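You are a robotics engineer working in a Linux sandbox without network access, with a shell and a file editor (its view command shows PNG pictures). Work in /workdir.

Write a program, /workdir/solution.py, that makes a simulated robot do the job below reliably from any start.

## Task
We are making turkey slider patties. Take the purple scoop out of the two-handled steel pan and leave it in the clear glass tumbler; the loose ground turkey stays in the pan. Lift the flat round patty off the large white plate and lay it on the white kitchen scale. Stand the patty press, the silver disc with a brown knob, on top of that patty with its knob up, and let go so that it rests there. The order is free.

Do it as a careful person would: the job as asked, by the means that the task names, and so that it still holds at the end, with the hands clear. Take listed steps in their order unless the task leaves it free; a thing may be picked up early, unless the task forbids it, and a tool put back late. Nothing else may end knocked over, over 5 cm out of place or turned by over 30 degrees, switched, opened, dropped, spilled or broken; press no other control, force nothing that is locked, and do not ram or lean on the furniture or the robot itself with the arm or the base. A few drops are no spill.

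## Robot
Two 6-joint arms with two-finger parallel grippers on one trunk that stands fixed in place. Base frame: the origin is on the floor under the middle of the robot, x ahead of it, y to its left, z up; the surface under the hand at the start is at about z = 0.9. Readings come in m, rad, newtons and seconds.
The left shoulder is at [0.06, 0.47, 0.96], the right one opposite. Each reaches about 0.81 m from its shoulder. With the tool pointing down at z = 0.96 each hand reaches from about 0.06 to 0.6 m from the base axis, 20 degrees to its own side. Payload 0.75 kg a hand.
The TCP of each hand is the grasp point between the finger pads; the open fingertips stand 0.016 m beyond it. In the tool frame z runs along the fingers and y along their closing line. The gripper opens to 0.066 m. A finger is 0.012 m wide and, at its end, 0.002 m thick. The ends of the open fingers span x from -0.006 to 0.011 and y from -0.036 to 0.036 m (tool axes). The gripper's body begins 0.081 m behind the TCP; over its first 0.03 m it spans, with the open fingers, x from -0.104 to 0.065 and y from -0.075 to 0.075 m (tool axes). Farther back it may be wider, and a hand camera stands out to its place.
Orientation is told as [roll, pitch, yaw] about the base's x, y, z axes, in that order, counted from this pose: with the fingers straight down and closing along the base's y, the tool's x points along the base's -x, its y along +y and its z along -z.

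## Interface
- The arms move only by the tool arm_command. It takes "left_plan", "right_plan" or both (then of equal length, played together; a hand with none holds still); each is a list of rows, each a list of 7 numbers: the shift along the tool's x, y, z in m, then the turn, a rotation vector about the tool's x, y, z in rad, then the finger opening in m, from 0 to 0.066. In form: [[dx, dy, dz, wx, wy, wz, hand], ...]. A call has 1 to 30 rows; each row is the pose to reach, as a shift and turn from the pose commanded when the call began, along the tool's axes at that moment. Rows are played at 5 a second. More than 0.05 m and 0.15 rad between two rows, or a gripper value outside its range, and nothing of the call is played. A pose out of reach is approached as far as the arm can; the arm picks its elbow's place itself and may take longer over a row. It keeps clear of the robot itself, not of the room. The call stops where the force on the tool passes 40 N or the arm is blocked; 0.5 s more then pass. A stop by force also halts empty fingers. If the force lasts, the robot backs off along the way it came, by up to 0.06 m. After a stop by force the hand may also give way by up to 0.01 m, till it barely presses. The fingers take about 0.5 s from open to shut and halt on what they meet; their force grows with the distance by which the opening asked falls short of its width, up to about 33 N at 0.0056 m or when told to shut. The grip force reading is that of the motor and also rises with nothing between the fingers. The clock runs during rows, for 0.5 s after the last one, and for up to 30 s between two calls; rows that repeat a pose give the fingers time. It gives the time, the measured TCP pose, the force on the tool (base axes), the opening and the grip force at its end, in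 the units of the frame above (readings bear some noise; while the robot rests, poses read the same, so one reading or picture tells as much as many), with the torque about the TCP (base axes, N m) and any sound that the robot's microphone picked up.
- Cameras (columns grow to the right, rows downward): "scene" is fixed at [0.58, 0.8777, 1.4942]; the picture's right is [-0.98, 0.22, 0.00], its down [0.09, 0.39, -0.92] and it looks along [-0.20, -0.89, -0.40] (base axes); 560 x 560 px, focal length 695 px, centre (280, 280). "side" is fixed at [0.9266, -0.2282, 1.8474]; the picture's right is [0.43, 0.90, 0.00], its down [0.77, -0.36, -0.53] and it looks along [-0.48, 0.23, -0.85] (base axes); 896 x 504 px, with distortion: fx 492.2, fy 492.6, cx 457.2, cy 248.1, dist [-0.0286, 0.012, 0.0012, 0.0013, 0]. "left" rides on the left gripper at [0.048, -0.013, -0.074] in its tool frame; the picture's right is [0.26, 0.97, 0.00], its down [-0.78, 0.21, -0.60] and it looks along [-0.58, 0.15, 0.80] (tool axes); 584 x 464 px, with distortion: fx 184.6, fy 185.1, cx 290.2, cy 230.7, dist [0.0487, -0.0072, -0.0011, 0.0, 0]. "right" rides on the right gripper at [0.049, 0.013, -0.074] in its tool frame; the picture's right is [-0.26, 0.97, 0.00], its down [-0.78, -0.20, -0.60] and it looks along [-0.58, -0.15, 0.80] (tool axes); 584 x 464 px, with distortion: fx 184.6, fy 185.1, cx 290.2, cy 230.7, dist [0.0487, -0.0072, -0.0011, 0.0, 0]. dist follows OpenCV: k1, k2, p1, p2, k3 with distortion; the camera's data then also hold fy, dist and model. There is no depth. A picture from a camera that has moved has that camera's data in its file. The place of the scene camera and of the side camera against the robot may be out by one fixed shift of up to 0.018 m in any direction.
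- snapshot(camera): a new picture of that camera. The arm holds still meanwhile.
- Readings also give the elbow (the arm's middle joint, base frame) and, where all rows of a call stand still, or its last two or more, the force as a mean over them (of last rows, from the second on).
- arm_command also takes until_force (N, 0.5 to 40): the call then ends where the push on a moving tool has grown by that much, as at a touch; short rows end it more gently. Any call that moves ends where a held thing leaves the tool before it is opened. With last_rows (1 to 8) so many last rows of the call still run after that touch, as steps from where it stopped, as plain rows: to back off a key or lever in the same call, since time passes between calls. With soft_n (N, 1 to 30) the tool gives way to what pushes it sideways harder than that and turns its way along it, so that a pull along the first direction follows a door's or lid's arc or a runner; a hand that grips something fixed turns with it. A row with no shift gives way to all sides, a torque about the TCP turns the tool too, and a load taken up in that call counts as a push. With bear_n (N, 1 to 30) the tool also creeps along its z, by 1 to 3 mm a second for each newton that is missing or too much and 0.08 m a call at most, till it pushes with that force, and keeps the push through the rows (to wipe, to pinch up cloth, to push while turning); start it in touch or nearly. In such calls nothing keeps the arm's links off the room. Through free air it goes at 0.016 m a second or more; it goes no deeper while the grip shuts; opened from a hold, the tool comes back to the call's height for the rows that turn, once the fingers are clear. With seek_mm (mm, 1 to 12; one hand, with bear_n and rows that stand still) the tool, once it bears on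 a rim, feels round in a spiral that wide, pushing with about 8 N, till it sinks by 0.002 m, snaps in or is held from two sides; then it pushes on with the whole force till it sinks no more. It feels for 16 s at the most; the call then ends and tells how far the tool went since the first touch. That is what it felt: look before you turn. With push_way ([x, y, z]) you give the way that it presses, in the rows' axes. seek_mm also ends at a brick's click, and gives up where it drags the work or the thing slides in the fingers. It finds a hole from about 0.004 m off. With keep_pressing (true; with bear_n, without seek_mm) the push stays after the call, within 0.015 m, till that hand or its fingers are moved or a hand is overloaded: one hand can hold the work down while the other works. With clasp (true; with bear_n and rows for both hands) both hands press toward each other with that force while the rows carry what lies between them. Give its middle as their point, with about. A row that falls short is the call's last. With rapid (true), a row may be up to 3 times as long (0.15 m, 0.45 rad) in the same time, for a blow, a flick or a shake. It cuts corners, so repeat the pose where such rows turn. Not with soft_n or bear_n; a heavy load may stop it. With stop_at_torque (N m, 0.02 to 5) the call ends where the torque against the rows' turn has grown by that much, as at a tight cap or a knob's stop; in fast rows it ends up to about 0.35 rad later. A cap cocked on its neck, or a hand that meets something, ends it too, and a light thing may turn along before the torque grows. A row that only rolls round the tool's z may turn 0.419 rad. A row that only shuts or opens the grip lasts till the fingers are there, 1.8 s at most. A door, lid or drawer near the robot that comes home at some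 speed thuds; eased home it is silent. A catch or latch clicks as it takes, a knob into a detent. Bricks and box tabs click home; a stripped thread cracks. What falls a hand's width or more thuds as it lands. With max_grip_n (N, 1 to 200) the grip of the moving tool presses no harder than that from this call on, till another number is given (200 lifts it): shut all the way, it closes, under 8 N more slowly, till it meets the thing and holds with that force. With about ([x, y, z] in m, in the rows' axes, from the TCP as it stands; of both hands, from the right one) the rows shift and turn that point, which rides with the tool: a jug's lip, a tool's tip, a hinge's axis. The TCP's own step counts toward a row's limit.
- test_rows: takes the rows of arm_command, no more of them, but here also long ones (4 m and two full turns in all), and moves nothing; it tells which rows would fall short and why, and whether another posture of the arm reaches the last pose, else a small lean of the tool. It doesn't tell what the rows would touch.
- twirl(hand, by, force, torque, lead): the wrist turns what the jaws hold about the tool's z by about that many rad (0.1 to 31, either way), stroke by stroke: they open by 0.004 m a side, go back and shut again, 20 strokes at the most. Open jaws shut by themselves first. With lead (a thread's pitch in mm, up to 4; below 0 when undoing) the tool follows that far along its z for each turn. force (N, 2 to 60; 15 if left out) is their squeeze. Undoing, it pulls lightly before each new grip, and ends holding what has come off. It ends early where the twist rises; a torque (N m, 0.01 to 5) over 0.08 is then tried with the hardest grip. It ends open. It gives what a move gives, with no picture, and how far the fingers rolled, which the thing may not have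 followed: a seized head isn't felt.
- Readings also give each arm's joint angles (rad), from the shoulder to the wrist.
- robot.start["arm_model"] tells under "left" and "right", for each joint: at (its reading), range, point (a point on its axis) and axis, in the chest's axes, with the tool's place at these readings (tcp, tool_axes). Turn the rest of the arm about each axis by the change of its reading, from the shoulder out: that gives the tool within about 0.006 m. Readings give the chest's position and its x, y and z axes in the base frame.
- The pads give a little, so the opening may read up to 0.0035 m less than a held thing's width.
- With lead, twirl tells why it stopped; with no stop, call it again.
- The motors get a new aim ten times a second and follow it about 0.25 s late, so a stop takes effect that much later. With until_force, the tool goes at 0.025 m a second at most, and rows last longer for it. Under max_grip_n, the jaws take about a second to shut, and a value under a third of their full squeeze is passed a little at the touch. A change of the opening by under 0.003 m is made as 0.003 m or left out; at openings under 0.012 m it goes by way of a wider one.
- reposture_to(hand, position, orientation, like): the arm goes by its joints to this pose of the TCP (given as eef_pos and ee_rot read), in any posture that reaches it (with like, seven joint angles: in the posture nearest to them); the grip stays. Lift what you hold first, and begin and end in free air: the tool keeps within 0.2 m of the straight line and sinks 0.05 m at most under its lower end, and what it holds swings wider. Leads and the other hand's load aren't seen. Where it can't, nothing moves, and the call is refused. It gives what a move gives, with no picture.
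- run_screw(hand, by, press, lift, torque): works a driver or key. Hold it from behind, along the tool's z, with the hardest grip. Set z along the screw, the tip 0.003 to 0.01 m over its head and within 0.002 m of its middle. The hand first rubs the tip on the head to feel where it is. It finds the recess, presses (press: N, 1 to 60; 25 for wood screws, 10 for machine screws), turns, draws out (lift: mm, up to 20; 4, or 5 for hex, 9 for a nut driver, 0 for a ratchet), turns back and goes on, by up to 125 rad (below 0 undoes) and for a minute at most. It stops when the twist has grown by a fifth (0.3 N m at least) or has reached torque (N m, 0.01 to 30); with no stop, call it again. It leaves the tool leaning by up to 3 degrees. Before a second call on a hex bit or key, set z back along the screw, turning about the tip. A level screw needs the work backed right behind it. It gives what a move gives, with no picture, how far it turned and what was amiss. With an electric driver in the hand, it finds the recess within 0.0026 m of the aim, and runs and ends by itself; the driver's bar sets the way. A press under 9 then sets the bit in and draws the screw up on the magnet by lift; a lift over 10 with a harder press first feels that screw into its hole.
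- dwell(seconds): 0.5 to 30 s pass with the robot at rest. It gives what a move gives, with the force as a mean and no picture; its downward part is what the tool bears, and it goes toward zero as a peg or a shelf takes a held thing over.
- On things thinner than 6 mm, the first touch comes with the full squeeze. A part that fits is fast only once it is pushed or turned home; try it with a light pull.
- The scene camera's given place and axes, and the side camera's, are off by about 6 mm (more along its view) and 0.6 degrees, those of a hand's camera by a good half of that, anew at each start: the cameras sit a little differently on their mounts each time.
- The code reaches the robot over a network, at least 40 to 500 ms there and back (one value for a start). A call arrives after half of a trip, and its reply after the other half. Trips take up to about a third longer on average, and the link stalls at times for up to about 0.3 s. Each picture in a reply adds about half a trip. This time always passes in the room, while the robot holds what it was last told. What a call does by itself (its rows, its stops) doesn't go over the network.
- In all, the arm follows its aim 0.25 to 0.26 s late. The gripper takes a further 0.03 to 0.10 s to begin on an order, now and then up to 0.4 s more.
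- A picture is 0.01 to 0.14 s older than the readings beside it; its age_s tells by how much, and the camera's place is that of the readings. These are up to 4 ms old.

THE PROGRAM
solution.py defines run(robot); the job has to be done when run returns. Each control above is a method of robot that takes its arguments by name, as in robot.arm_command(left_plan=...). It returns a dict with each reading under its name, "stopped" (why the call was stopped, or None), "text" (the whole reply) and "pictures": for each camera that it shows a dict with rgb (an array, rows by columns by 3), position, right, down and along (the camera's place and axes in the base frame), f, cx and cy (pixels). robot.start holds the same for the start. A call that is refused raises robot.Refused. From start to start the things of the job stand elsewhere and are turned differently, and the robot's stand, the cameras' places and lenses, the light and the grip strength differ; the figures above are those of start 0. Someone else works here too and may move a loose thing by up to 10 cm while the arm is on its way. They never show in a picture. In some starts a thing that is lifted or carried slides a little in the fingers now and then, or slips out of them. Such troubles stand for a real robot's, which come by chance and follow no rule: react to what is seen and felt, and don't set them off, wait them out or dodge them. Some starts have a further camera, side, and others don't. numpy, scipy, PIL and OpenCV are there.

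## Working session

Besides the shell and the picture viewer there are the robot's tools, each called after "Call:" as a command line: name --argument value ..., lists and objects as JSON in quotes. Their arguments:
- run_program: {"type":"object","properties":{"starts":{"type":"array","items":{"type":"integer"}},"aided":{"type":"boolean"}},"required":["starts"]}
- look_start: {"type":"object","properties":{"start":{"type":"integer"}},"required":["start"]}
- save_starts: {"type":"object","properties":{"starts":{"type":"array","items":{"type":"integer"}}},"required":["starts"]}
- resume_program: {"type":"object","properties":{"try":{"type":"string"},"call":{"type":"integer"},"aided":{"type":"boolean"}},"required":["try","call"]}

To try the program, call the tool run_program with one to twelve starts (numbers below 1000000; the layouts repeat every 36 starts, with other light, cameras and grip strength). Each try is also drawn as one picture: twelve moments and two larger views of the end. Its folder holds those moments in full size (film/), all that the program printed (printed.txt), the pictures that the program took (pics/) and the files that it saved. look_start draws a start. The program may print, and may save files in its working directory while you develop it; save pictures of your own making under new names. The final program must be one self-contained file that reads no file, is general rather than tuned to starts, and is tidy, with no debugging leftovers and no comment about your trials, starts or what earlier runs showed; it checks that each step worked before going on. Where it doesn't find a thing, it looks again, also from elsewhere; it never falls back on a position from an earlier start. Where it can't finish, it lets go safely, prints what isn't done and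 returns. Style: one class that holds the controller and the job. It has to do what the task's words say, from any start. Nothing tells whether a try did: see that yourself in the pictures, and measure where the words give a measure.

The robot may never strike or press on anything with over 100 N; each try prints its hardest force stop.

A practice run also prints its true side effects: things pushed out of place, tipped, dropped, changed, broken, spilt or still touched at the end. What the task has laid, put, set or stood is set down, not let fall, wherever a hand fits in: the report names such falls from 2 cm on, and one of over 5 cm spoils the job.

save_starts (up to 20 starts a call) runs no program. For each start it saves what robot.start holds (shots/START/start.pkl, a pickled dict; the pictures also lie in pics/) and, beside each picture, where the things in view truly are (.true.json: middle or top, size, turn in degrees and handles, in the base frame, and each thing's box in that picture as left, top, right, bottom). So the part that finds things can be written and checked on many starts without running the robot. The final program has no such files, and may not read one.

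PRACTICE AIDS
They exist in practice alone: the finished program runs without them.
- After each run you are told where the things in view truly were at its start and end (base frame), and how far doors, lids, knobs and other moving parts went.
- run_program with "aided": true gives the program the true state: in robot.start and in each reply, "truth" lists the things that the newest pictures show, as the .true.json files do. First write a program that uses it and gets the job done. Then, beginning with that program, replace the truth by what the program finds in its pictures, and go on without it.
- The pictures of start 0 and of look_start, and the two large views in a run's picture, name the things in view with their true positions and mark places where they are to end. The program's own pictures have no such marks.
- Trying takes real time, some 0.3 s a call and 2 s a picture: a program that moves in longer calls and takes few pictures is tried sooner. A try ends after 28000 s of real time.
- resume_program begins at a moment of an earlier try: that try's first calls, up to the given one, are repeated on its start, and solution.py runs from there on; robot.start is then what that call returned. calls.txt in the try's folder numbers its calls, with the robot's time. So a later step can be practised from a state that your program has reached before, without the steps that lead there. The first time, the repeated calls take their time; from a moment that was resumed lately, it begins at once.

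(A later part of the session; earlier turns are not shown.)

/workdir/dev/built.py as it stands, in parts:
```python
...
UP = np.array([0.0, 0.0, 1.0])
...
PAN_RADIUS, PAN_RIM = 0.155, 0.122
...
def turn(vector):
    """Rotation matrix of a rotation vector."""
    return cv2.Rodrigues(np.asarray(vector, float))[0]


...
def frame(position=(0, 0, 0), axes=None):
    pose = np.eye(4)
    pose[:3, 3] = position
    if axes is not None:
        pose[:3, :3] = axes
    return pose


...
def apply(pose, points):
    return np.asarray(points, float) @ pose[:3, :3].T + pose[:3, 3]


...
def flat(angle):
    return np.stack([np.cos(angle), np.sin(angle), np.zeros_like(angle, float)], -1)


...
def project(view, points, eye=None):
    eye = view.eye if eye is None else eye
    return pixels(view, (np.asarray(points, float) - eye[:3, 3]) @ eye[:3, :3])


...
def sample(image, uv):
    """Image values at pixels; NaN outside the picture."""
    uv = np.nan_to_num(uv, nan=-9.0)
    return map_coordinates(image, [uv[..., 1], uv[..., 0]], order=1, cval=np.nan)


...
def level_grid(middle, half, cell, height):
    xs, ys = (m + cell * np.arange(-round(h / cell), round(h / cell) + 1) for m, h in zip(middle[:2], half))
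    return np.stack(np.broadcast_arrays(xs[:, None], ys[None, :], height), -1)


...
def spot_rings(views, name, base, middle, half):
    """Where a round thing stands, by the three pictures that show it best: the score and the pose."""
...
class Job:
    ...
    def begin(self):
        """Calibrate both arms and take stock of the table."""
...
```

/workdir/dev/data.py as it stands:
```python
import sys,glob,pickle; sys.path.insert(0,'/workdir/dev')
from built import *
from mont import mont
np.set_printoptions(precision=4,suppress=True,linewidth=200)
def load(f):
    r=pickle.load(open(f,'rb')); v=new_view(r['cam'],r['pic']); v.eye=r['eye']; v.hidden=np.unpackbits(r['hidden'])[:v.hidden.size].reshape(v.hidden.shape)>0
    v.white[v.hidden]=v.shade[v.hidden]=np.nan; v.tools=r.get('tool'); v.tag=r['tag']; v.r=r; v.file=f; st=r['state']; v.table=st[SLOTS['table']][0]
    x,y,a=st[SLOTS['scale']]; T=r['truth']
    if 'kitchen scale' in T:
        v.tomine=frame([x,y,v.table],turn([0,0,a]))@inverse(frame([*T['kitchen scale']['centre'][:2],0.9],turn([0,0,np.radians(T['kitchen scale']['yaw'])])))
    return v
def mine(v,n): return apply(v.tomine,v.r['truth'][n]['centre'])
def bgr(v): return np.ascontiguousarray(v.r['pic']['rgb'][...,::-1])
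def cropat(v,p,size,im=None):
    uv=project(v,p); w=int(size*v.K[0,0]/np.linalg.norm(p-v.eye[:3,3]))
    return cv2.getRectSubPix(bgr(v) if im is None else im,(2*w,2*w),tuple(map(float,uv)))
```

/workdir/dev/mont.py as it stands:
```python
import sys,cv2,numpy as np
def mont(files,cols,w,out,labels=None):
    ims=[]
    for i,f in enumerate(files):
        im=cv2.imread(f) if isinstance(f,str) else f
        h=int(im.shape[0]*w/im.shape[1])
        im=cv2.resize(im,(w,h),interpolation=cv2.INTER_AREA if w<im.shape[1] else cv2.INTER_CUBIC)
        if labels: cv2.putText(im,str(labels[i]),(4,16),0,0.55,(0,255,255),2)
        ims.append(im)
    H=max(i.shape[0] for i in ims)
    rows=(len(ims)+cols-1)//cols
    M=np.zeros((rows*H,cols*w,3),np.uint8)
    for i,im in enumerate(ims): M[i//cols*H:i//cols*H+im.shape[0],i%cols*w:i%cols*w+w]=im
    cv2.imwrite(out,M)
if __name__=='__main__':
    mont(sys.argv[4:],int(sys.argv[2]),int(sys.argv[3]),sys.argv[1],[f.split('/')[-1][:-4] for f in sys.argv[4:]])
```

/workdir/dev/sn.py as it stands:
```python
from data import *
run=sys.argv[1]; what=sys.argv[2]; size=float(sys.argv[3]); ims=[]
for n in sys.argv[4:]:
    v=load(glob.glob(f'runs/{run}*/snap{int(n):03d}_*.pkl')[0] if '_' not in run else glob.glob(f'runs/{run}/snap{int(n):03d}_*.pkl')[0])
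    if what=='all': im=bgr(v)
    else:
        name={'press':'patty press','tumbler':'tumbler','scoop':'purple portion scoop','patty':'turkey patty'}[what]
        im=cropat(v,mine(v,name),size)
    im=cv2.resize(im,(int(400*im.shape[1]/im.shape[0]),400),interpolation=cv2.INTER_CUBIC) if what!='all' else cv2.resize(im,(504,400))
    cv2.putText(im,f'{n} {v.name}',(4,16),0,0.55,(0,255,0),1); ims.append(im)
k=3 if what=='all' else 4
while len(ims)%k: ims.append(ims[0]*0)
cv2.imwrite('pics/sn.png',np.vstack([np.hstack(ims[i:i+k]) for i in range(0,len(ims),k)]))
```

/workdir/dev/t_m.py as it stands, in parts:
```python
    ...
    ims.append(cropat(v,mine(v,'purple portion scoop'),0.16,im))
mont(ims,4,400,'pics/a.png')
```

```bash
cd /workdir; grep -v 'MOVED ground' runs/030_start41/log.txt | sed -e 's/  */ /g' -e 's/ F \[.*q \[/ q[/' | awk '/MARK.*lay_patty/{n++} n==4' | grep -E 'look|holds|grip|lay_patty|glide|travel' | cut -c1-150 | head -40; grep -v 'MOVED ground' runs/030_start41/log.txt | grep -B1 'holds right patty' | grep -v '^--' | sed -e 's/  */ /g' | paste - - | cut -c1-150
```

```text
MARK mark_10_lay_patty.pkl 279 t 602.5
STEP lay_patty
 look 112 right ['scale', 'plate']
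 travel r t=612.3 [ 0.456 -0.2832 0.9976] err [ 1.4 0.5 -0.4] [-0. -0.1 -0. ] gap 0.0561 gf 0.0 q[0.44 0.27 1.41 0.02 1.47 0.02]
 look 113 right ['plate']
 travel r t=614.1 [ 0.4554 -0.2809 0.9981] err [0.7 1. 0.1] [ 0. -0.1 0.5] gap 0.0561 gf 0.1 q[0.44 0.27 1.4 0.02 1.47 0.32]
 look 114 right ['plate']
 glide r t=616.0 [ 0.4524 -0.2814 0.9652] err [-2.7 -0.2 -1.8] [-0.4 0.8 -0.2] gap 0.0561 gf 0.0 q[0.45 0.29 1.49 0.02 1.38 0.33]
 glide r t=617.6 [ 0.4543 -0.2818 0.9462] err [-0.5 -0.5 -0.8] [-0.1 0.3 0.3] gap 0.0561 gf 0.0 q[0.44 0.31 1.53 0.02 1.32 0.32]
 glide r t=619.7 [ 0.4553 -0.2812 0.9269] err [0.5 0.1 3.9] [ 0.3 -0.5 -0.1] gap 0.0564 gf 0.7 q[0.44 0.32 1.58 0.02 1.24 0.32]
 look 115 right []
 holds right patty True 0.0408 [ 0.4536 -0.2828 0.9233] z[-0. -0. 1.] miss [-1.6 -1.7 10.3]
 grip r t=624.6 [ 0.455 -0.2808 0.9265] gap 0.0411 gf 1.2 q[0.45 0.32 1.58 0.02 1.24 0.33]
 look 116 right []
 holds right patty True 0.0411 [ 0.4537 -0.2827 0.9236] z[-0. 0. 1.] miss [-1.5 -1.6 10.6]
 glide r t=626.8 [ 0.4555 -0.2806 0.9364] err [0.7 0.7 1.4] [ 0. -0. -0.1] gap 0.0439 gf 0.0 q[0.44 0.32 1.55 0.02 1.28 0.32]
 glide r t=628.9 [ 0.4552 -0.2806 0.9601] err [ 0.5 0.7 -2.9] [-0. 0.2 -0.1] gap 0.0439 gf 0.0 q[0.44 0.3 1.49 0.02 1.36 0.32]
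 look 117 right ['plate']
 holds right patty False 0.0439 [ 0.4539 -0.2825 0.9572] z[0.01 0.01 1. ] miss [-1.4 -1.4 44.3]
lay_patty: the patty is not in the right hand
 look 118 right ['plate']
 holds right patty False 0.0439 [ 0.454 -0.2825 0.9572] z[0.01 0.01 1. ] miss [-1.4 -1.5 44.3]
 grip r t=630.9 [ 0.4556 -0.2807 0.9608] gap 0.066 gf 0.0 q[0.44 0.3 1.49 0.02 1.36 0.32]
 look 115 right []	 holds right patty True 0.0408 [ 0.4536 -0.2828 0.9233] z[-0. -0. 1.] miss [-1.6 -1.7 10.3]
 look 116 right []	 holds right patty True 0.0411 [ 0.4537 -0.2827 0.9236] z[-0. 0. 1.] miss [-1.5 -1.6 10.6]
 look 117 right ['plate']	 holds right patty False 0.0439 [ 0.4539 -0.2825 0.9572] z[0.01 0.01 1. ] miss [-1.4 -1.4 44.3]
 look 118 right ['plate']	 holds right patty False 0.0439 [ 0.454 -0.2825 0.9572] z[0.01 0.01 1. ] miss [-1.4 -1.5 44.3]
 look 123 right []	 holds right patty True 0.0435 [ 0.4536 -0.2808 0.9218] z[-0. -0. 1.] miss [-2.8 0.3 4.9]
 look 124 right ['plate']	 holds right patty False 0.0428 [ 0.4544 -0.2823 0.9638] z[0.01 0.01 1. ] miss [-3. -1.2 14.9]
 look 125 right ['plate']	 holds right patty False 0.0428 [ 0.4545 -0.2823 0.9638] z[0.01 0.01 1. ] miss [-3. -1.2 14.9]
 look 130 right []	 holds right patty True 0.0364 [ 0.4515 -0.2881 0.9214] z[0.01 0. 1. ] miss [-1.9 0.9 3.5]
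 look 131 right []	 holds right patty True 0.036 [ 0.4516 -0.2881 0.9215] z[0.01 0. 1. ] miss [-1.8 0.9 3.6]
 look 132 right ['plate']	 holds right patty True 0.036 [ 0.4517 -0.2878 0.9647] z[0. 0. 1.] miss [-1.7 0.2 3.9]
 look 133 right ['scale']	 holds right patty True 0.036 [ 0.3738 -0.0179 0.9639] z[-0.04 -0.05 1. ] miss [-2.4 0.9 6. ]
```

```bash
cd /workdir; PYTHONPATH=$PYTHONPATH:dev python dev/sn.py 030_start41 patty 0.07 122 123 124 126 129 130 132 133; grep -v 'MOVED ground' runs/030_start41/log.txt | sed -e 's/  */ /g' -e 's/ F \[.*q \[/ q[/' | awk '/MARK.*lay_patty/{n++} n==5' | grep -E 'holds|grip|lay_patty|glide|travel|MOVED' | cut -c1-150 | head -14; for s in 42 63 44 50 52 56 65; do grep 'holds right patty' runs/030_start$s/log.txt | sed -e 's/.*patty \([TF]\)[a-z]* \([0-9.]*\).*miss/\1 \2/' | tr -s ' ' | tr '\n' ' '; echo; done
```

```text
MARK mark_11_lay_patty.pkl 300 t 633.3
STEP lay_patty
 travel r t=640.3 [ 0.4535 -0.2807 0.9991] err [-1.6 1. 1.2] [-0.1 -0.3 0. ] gap 0.066 gf 0.1 q[0.45 0.26 1.41 0.02 1.47 0.02]
 travel r t=642.0 [ 0.4552 -0.2802 0.9978] err [-0.5 1.2 -0.1] [-0.2 0. 0. ] gap 0.066 gf 0.1 q[ 0.45 0.27 1.4 0.02 1.47 -0.28]
 glide r t=644.0 [ 0.4567 -0.2824 0.9657] err [ 1. -1.1 -1.2] [0.2 0. 0.2] gap 0.066 gf 0.0 q[ 0.44 0.29 1.48 0.02 1.37 -0.29]
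 glide r t=645.6 [ 0.4562 -0.2824 0.9467] err [ 0.3 -0.4 -0.2] [0.1 0.1 0.2] gap 0.066 gf 0.1 q[ 0.44 0.31 1.53 0.02 1.31 -0.29]
 glide r t=647.7 [ 0.4561 -0.2817 0.9239] err [0.2 0.3 1. ] [ 0.3 -0.1 0.1] gap 0.066 gf 0.1 q[ 0.44 0.33 1.57 0.03 1.24 -0.29]
 grip r t=650.7 [ 0.455 -0.2804 0.9218] gap 0.0435 gf 1.9 q[ 0.44 0.33 1.58 0.03 1.24 -0.28]
 holds right patty True 0.0435 [ 0.4536 -0.2808 0.9218] z[-0. -0. 1.] miss [-2.8 0.3 4.9]
 glide r t=652.8 [ 0.4551 -0.2809 0.9312] err [-0.9 1.1 -3.7] [0.1 0.2 0.1] gap 0.0432 gf 0.3 q[ 0.44 0.32 1.56 0.02 1.27 -0.28]
 glide r t=655.1 [ 0.4558 -0.2819 0.9638] err [-0.1 0.1 0.8] [-0.1 0.4 0.1] gap 0.0428 gf 0.8 q[ 0.44 0.3 1.48 0.02 1.38 -0.28]
 holds right patty False 0.0428 [ 0.4544 -0.2823 0.9638] z[0.01 0.01 1. ] miss [-3. -1.2 14.9]
lay_patty: the patty is not in the right hand
 holds right patty False 0.0428 [ 0.4545 -0.2823 0.9638] z[0.01 0.01 1. ] miss [-3. -1.2 14.9]
T 0.0415 [-0.4 -2.4 8.1] T 0.0412 [-0.2 -2.3 8.2] T 0.0412 [-0.7 -2.8 10.2] T 0.0412 [-1.5 -3.6 11. ] 
T 0.0414 [-1.4 -1.7 8.2] T 0.0413 [-1.5 -1.6 8.1] T 0.0412 [-1.8 -2. 10.8] T 0.0412 [-2.1 -1.5 11.9] 
T 0.0428 [ 0. -2.8 8. ] T 0.0428 [-0.8 -2.8 8.2] T 0.0427 [-0.7 -1.9 11.8] T 0.0425 [-3. -2.6 13.4] 
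T 0.0416 [-1.8 -1.9 8.3] T 0.0415 [-0.8 -1.9 8.1] T 0.0413 [-1. -2.4 10.6] T 0.0413 [-2.7 -2.6 11.1] 
T 0.043 [-1.1 -3. 7.6] T 0.0416 [-1.5 -2.5 9.3] T 0.0416 [-2. -2.7 10.4] T 0.0416 [-3.5 -3.9 10.6] 
T 0.0427 [-0.9 -2.2 6.6] T 0.0427 [-0.1 -2. 10. ] T 0.0427 [-0. -0.6 13.9] 
T 0.0413 [-1.4 -1.7 6.8] T 0.0409 [-1.3 -1.5 6.9] T 0.0409 [-1.4 -1.2 10.1] T 0.0409 [-3.1 -2.5 11.2] 
```

View /workdir/pics/sn.png

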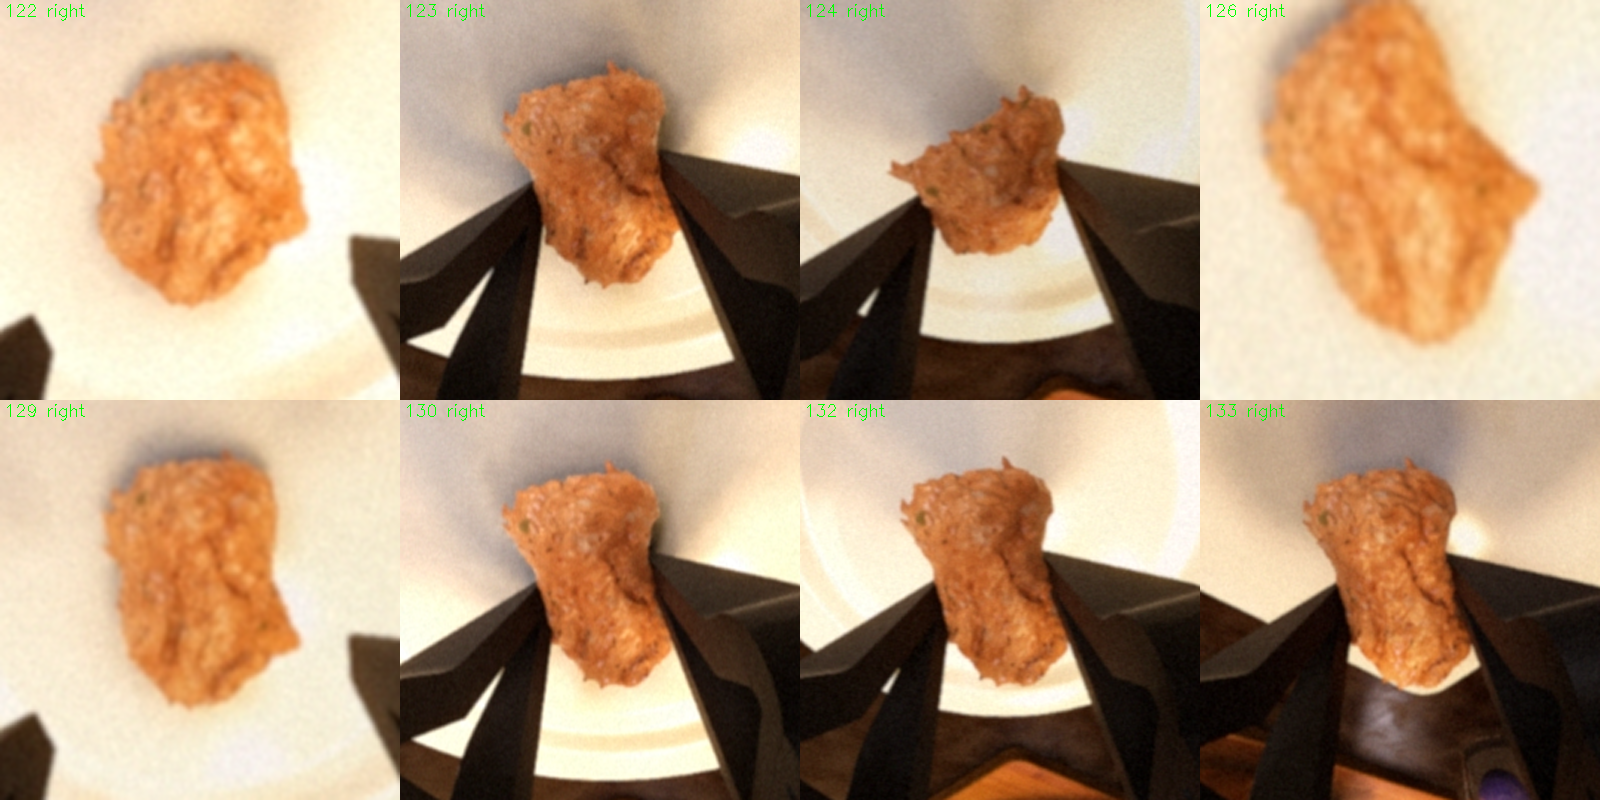

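```bash
cd /workdir; PYTHONPATH=$PYTHONPATH:dev python dev/sn.py 030_start50 scoop 0.13 57 58 59 61 62 63 64 66; python - <<'E'
import pickle,glob
r=pickle.load(open(glob.glob('/workdir/runs/030_start50/snap066*')[0],'rb'))
for k,t in r['truth'].items():
    if any(w in k for w in('scoop','board','steel','pan','skillet')): print(k,{a:b for a,b in t.items() if a not in('name','box')})
print(list(r['truth']))
E
n=0; for s in $(seq 0 39); do [ -f shots/$s/pics/000_side.png ] || echo -n "$s "; done
```

```text
purple portion scoop {'centre': [0.535, 0.086, 0.908], 'size': [0.164, 0.049, 0.026], 'yaw': 81.0, 'tilt': 7, 'foot_top_z': [0.885, 0.931]}
kitchen scale pan {'top': [0.37, -0.012, 0.918], 'size': [0.146, 0.14], 'yaw': 0.0}
steel mixing pan {'centre': [0.751, 0.05, 0.969], 'size': [0.308, 0.371, 0.106], 'yaw': -90.0, 'tilt': 0, 'foot_top_z': [0.916, 1.022], 'handles': [[0.926, -0.032, 1.016], [0.577, 0.138, 1.018]]}
bamboo chopping board {'centre': [0.755, 0.071, 0.908], 'size': [0.43, 0.31, 0.016], 'yaw': -90.0, 'tilt': 0, 'foot_top_z': [0.9, 0.916]}
['purple portion scoop', 'tumbler', 'turkey patty', 'kitchen scale pan', 'patty press', 'white patty plate', 'kitchen scale tare button', 'kitchen scale', 'ground turkey lump', 'ground turkey scrap', 'steel mixing pan', 'bamboo chopping board', 'slider bun', 'side plate', 'parsley leaf']bash:  6672 Segmentation fault         PYTHONPATH=$PYTHONPATH:dev python dev/sn.py 030_start50 scoop 0.13 57 58 59 61 62 63 64 66
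```

View /workdir/pics/sn.png

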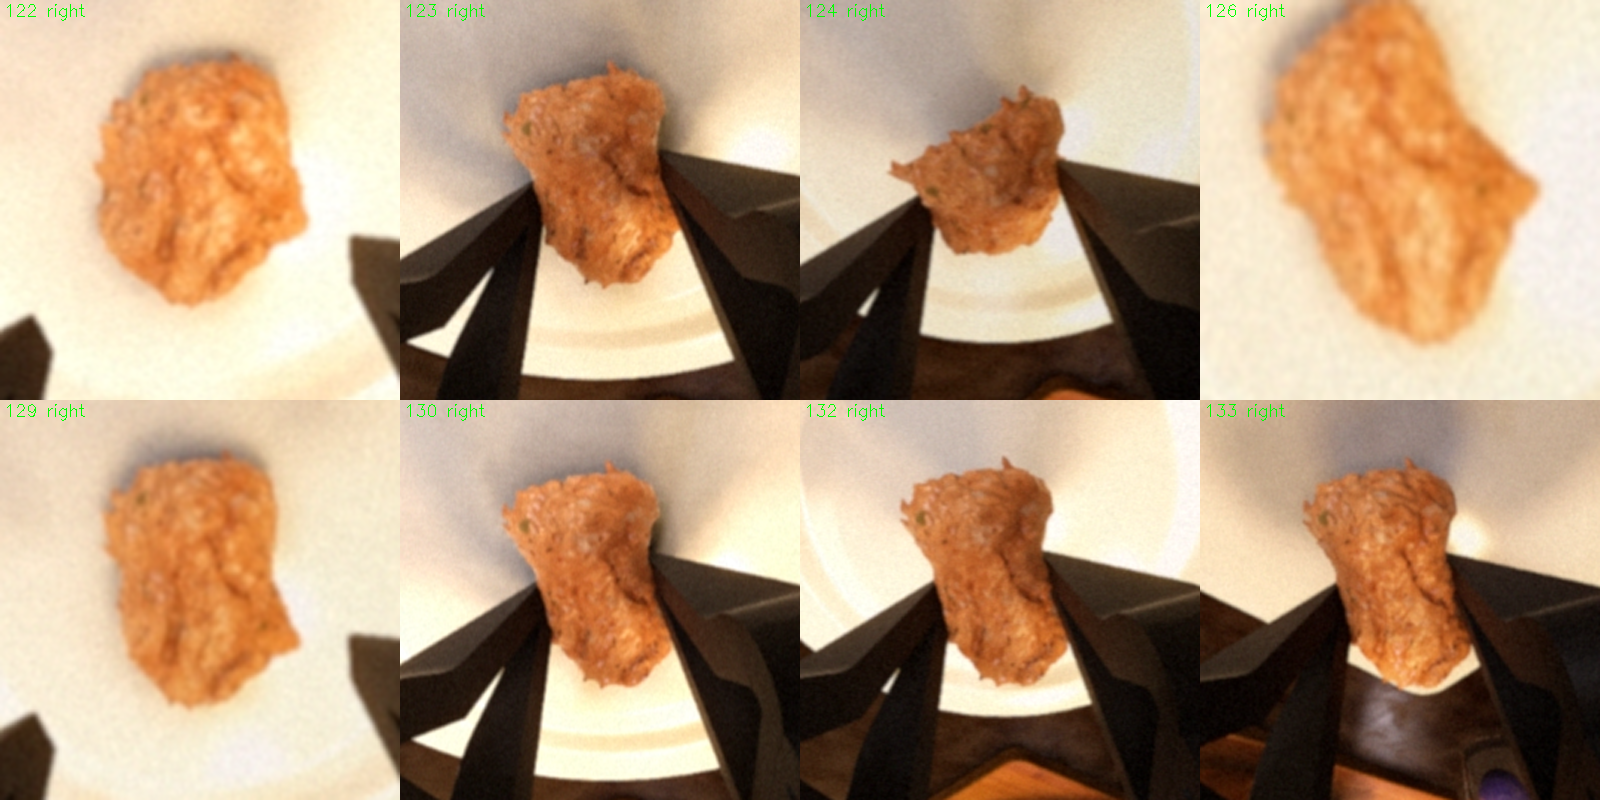

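```bash
cd /workdir; grep -n 'look 5[0-9]\|look 6[0-6]\|spot scoop' runs/030_start50/log.txt | cut -c1-40 | tr -s ' ' | tr '\n' ';'; PYTHONPATH=$PYTHONPATH:dev python dev/sn.py 030_start50 all 0 62 63 64 65 66 59
```

```text
21: spot scoop n=16 half 0.6 -> [ 0.65;111: look 50 side ['scale', 'plate'];112: spot scoop n=5 half 0.12 -> [ 0.6;115: look 51 right [];133: look 52 left [];134: look 53 left ['scale', 'plate'];135: look 54 left [];136: look 55 scene ['scale', 'plate'];137: look 56 side ['plate'];139: look 57 left [];140: look 58 left [];141: look 59 left [];142: look 60 scene ['scale', 'plate'];143: look 61 side ['scale', 'plate'];144: spot scoop n=5 half 0.12 -> [0.52;145: look 62 left [];146: look 63 left ['scale', 'plate'];147: look 64 left ['scale'];148: look 65 scene ['scale', 'plate'];149: look 66 side ['scale', 'plate'];150: spot scoop n=5 half 0.12 -> [0.53;168: spot scoop n=5 half 0.12 -> [0.53;198: spot scoop n=5 half 0.12 -> [0.53;216: spot scoop n=5 half 0.12 -> [0.53;234: spot scoop n=5 half 0.12 -> [0.53;264: spot scoop n=5 half 0.12 -> [0.53;282: spot scoop n=5 half 0.12 -> [0.53;300: spot scoop n=5 half 0.12 -> [0.53;
```

View /workdir/pics/sn.png

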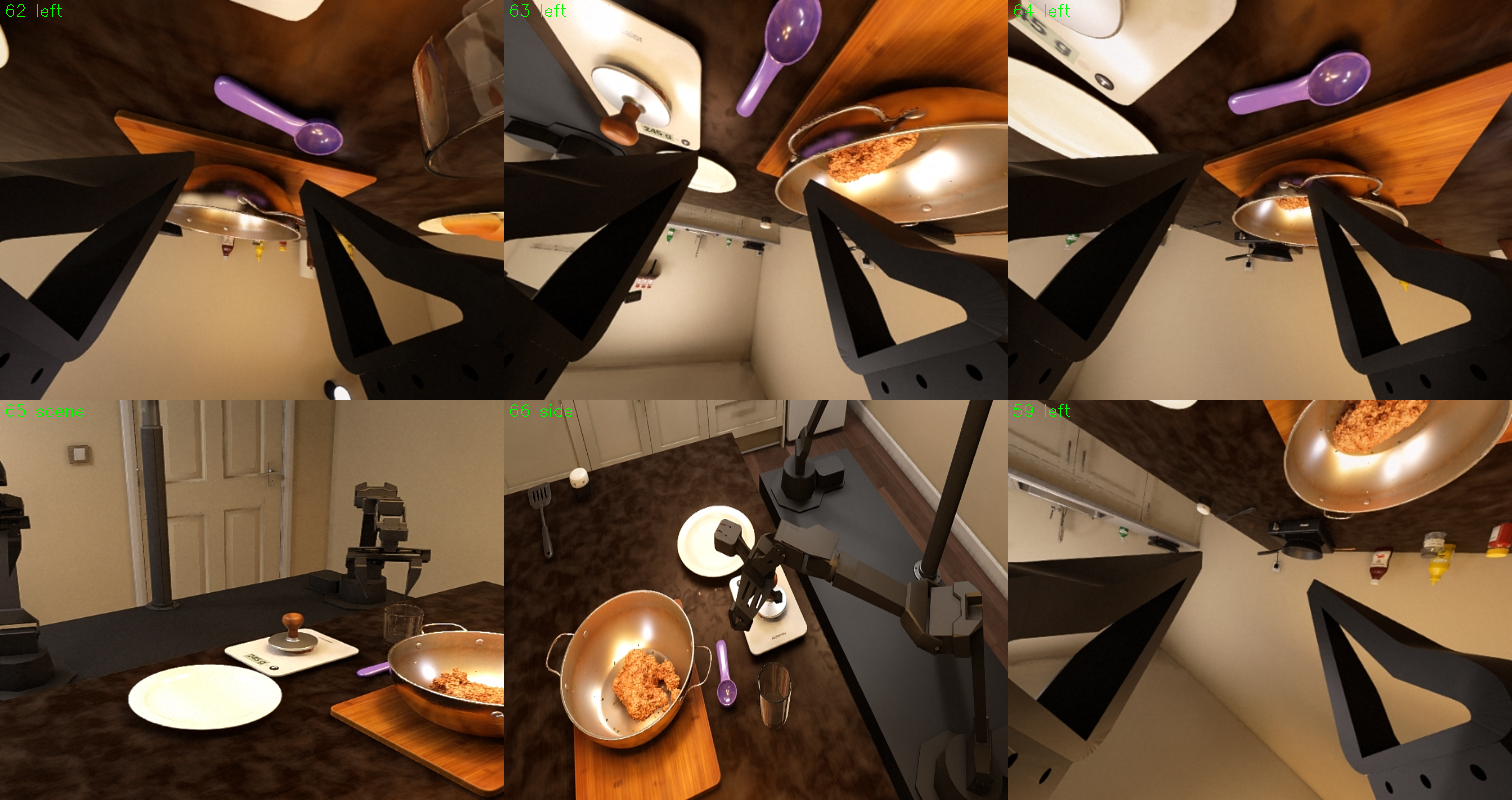

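```bash
cd /workdir; cat > dev/t_hd.py <<'E'
from data import *
def spot_handles(views,pan):
    angles=np.arange(0,2*np.pi,np.pi/60); radii=np.arange(0.178,0.211,0.002)
    grid=apply(pan,radii[:,None,None]*flat(angles)+(PAN_RIM-0.005)*UP)
    total=0
    for view in views:
        shade=sample(view.shade,project(view,grid))
        ridge=np.nan_to_num(shade[3:-3]-np.maximum(shade[:-6],shade[6:])).clip(0,0.5)
        total=total+sum(np.roll(ridge,s,1) for s in range(-3,4)).max(0)
    both=total[:60]+total[60:]
    return angles[both.argmax()],both.max(),np.sort(np.roll(both,-both.argmax())[8:-8])[-1]
for d in sorted(glob.glob('runs/026*')+glob.glob('runs/030*')):
    vs=[load(f) for f in sorted(glob.glob(d+'/snap0[01]*begin.pkl'))]
    v=vs[-1]; T=v.r['truth']['steel mixing pan']
    pan=spot_rings(vs,'pan',v.table,mine(v,'steel mixing pan'),(0.02,0.02))[1]
    h=np.array(T['handles']); 
    print(d,np.round(np.degrees(np.arctan2(*(h[1]-h[0])[1::-1]))),[np.round(np.array(spot_handles(w,pan))*[57.3,1,1],1) for w in(vs,vs[:-1])])
E
PYTHONPATH=$PYTHONPATH:dev python dev/t_hd.py
```

```text
runs/026_start1 154.0 [array([156. ,  12.1,   2.8]), array([156. ,   6.6,   2.2])]
runs/026_start27 154.0 [array([153. ,  12.8,   2. ]), array([153. ,   7.1,   1.7])]
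runs/026_start5 154.0 [array([153. ,  12.1,   3. ]), array([153. ,   7.2,   2.8])]
runs/026_start6 154.0 [array([153. ,   8.5,   4.3]), array([153. ,   6.7,   3.7])]
runs/030_start41 154.0 [array([153. ,  12.9,   2.5]), array([159. ,   7.2,   2.2])]
runs/030_start42 154.0 [array([156. ,   7.3,   4. ]), array([156. ,   4.5,   3.8])]
runs/030_start44 154.0 [array([153. ,  13.4,   3.1]), array([153. ,  10.9,   3. ])]
runs/030_start50 154.0 [array([156. ,  11.6,   3.3]), array([150. ,   6.4,   2.9])]
runs/030_start52 154.0 [array([153. ,  11.5,   3. ]), array([153. ,   6.1,   2.7])]
runs/030_start56 154.0 [array([156. ,   7.1,   3.5]), array([156. ,   4.2,   3.3])]Traceback (most recent call last):
  File "/workdir/dev/t_hd.py", line 14, in <module>
    v=vs[-1]; T=v.r['truth']['steel mixing pan']
                ~~~~~~~~~~~~^^^^^^^^^^^^^^^^^^^^
KeyError: 'steel mixing pan'
```

```bash
cd /workdir; cat > dev/t_hd2.py <<'E'
from data import *
ims=[]
for d in ['runs/030_start41','runs/030_start44','runs/030_start50']:
    vs=[load(f) for f in sorted(glob.glob(d+'/snap0[01]*begin.pkl'))]
    v=vs[-1]; pan=spot_rings(vs,'pan',v.table,mine(v,'steel mixing pan'),(0.02,0.02))[1]@frame(axes=turn([0,0,np.radians(154)]))
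    g=apply(pan,level_grid((0.17,0),(0.05,0.07),0.0005,0.117))
    ims.append(np.vstack([np.nan_to_num(np.stack([sample(v.rgb[...,k],project(v,g)) for k in(2,1,0)],-1)),np.repeat(np.nan_to_num(np.nanmean([sample(w.rgb.mean(2)+np.where(w.hidden,np.nan,0),project(w,g)) for w in vs[:-1]],0))[...,None],3,-1)*1.5]))
cv2.imwrite('pics/a.png',np.hstack(ims).clip(0,1)*255)
E
PYTHONPATH=$PYTHONPATH:dev python dev/t_hd2.py 2>/dev/null
```

```text
(no output)
```

View /workdir/pics/a.png

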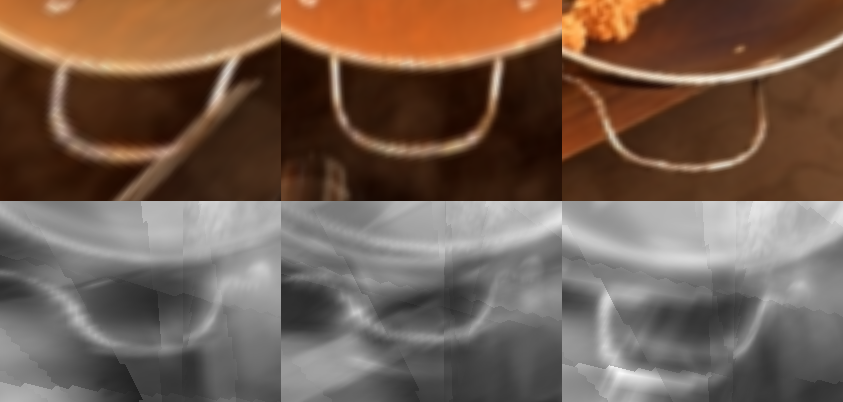

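```bash
cd /workdir; cat > dev/t_hd.py <<'E'
from data import *
def spot_handles(views,pan,span=1.0):
    along=np.linspace(-span,span,13)
    wire=(0.155+np.arange(-0.012,0.0121,0.002))[:,None,None]*[1,0,0]+(0.043+0.003*np.abs(np.sin(2*along)))[:,None]*flat(along)+(PAN_RIM-0.005)*UP
    def score(angle):
        total=0
        for view,end in product(views,(0,np.pi)):
            inside,on,outside=(sample(view.shade,project(view,apply(pan@frame(axes=turn([0,0,angle+end])),wire+off*flat(along)))) for off in(-0.006,0,0.006))
            total+=np.nan_to_num(on-np.maximum(inside,outside)).clip(0,0.3).mean(1).max()**2
        return total
    angles=np.arange(0,np.pi,np.pi/60); both=np.array([score(a) for a in angles])
    return angles[both.argmax()],both.max()/np.sort(np.roll(both,-both.argmax())[8:-8])[-1]
import time
for d in sorted(glob.glob('runs/026*')+glob.glob('runs/030*')):
    vs=[load(f) for f in sorted(glob.glob(d+'/snap0[01]*begin.pkl'))]
    v=vs[-1]
    pan=spot_rings(vs,'pan',v.table,mine(v,'purple portion scoop')+[.097,.073,0],(0.02,0.02))[1]; t=time.time()
    print(d,[np.round(np.array(spot_handles(w,pan,s))*[57.3,1],1).tolist() for w in(vs,vs[:-1]) for s in(0.7,1.1)],round(time.time()-t,1))
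E
PYTHONPATH=$PYTHONPATH:dev python dev/t_hd.py
```

```text
runs/026_start1 [[153.0, 12.1], [153.0, 13.4], [153.0, 5.6], [153.0, 6.0]] 1.7
runs/026_start27 [[156.0, 20.1], [153.0, 17.0], [150.0, 8.6], [153.0, 10.3]] 1.6
runs/026_start5 [[153.0, 8.6], [153.0, 12.8], [153.0, 3.8], [153.0, 6.8]] 1.6
runs/026_start6 [[150.0, 4.5], [150.0, 2.8], [150.0, 4.4], [150.0, 2.8]] 1.6
runs/030_start41 [[153.0, 10.1], [153.0, 11.6], [156.0, 5.2], [156.0, 6.5]] 1.6
runs/030_start42 [[153.0, 2.9], [153.0, 6.1], [153.0, 1.5], [153.0, 2.7]] 1.6
runs/030_start44 [[156.0, 11.4], [153.0, 8.5], [156.0, 9.4], [156.0, 6.6]] 1.6
runs/030_start50 [[153.0, 6.7], [150.0, 6.1], [150.0, 4.9], [150.0, 5.2]] 1.6
runs/030_start52 [[156.0, 6.1], [153.0, 7.7], [150.0, 2.8], [153.0, 2.8]] 1.6
runs/030_start56 [[153.0, 4.5], [153.0, 5.6], [153.0, 2.5], [153.0, 2.8]] 1.6
runs/030_start63 [[153.0, 9.6], [153.0, 12.4], [156.0, 5.8], [153.0, 6.7]] 1.6
runs/030_start65 [[153.0, 4.6], [153.0, 7.0], [153.0, 3.9], [153.0, 4.8]] 1.6
```

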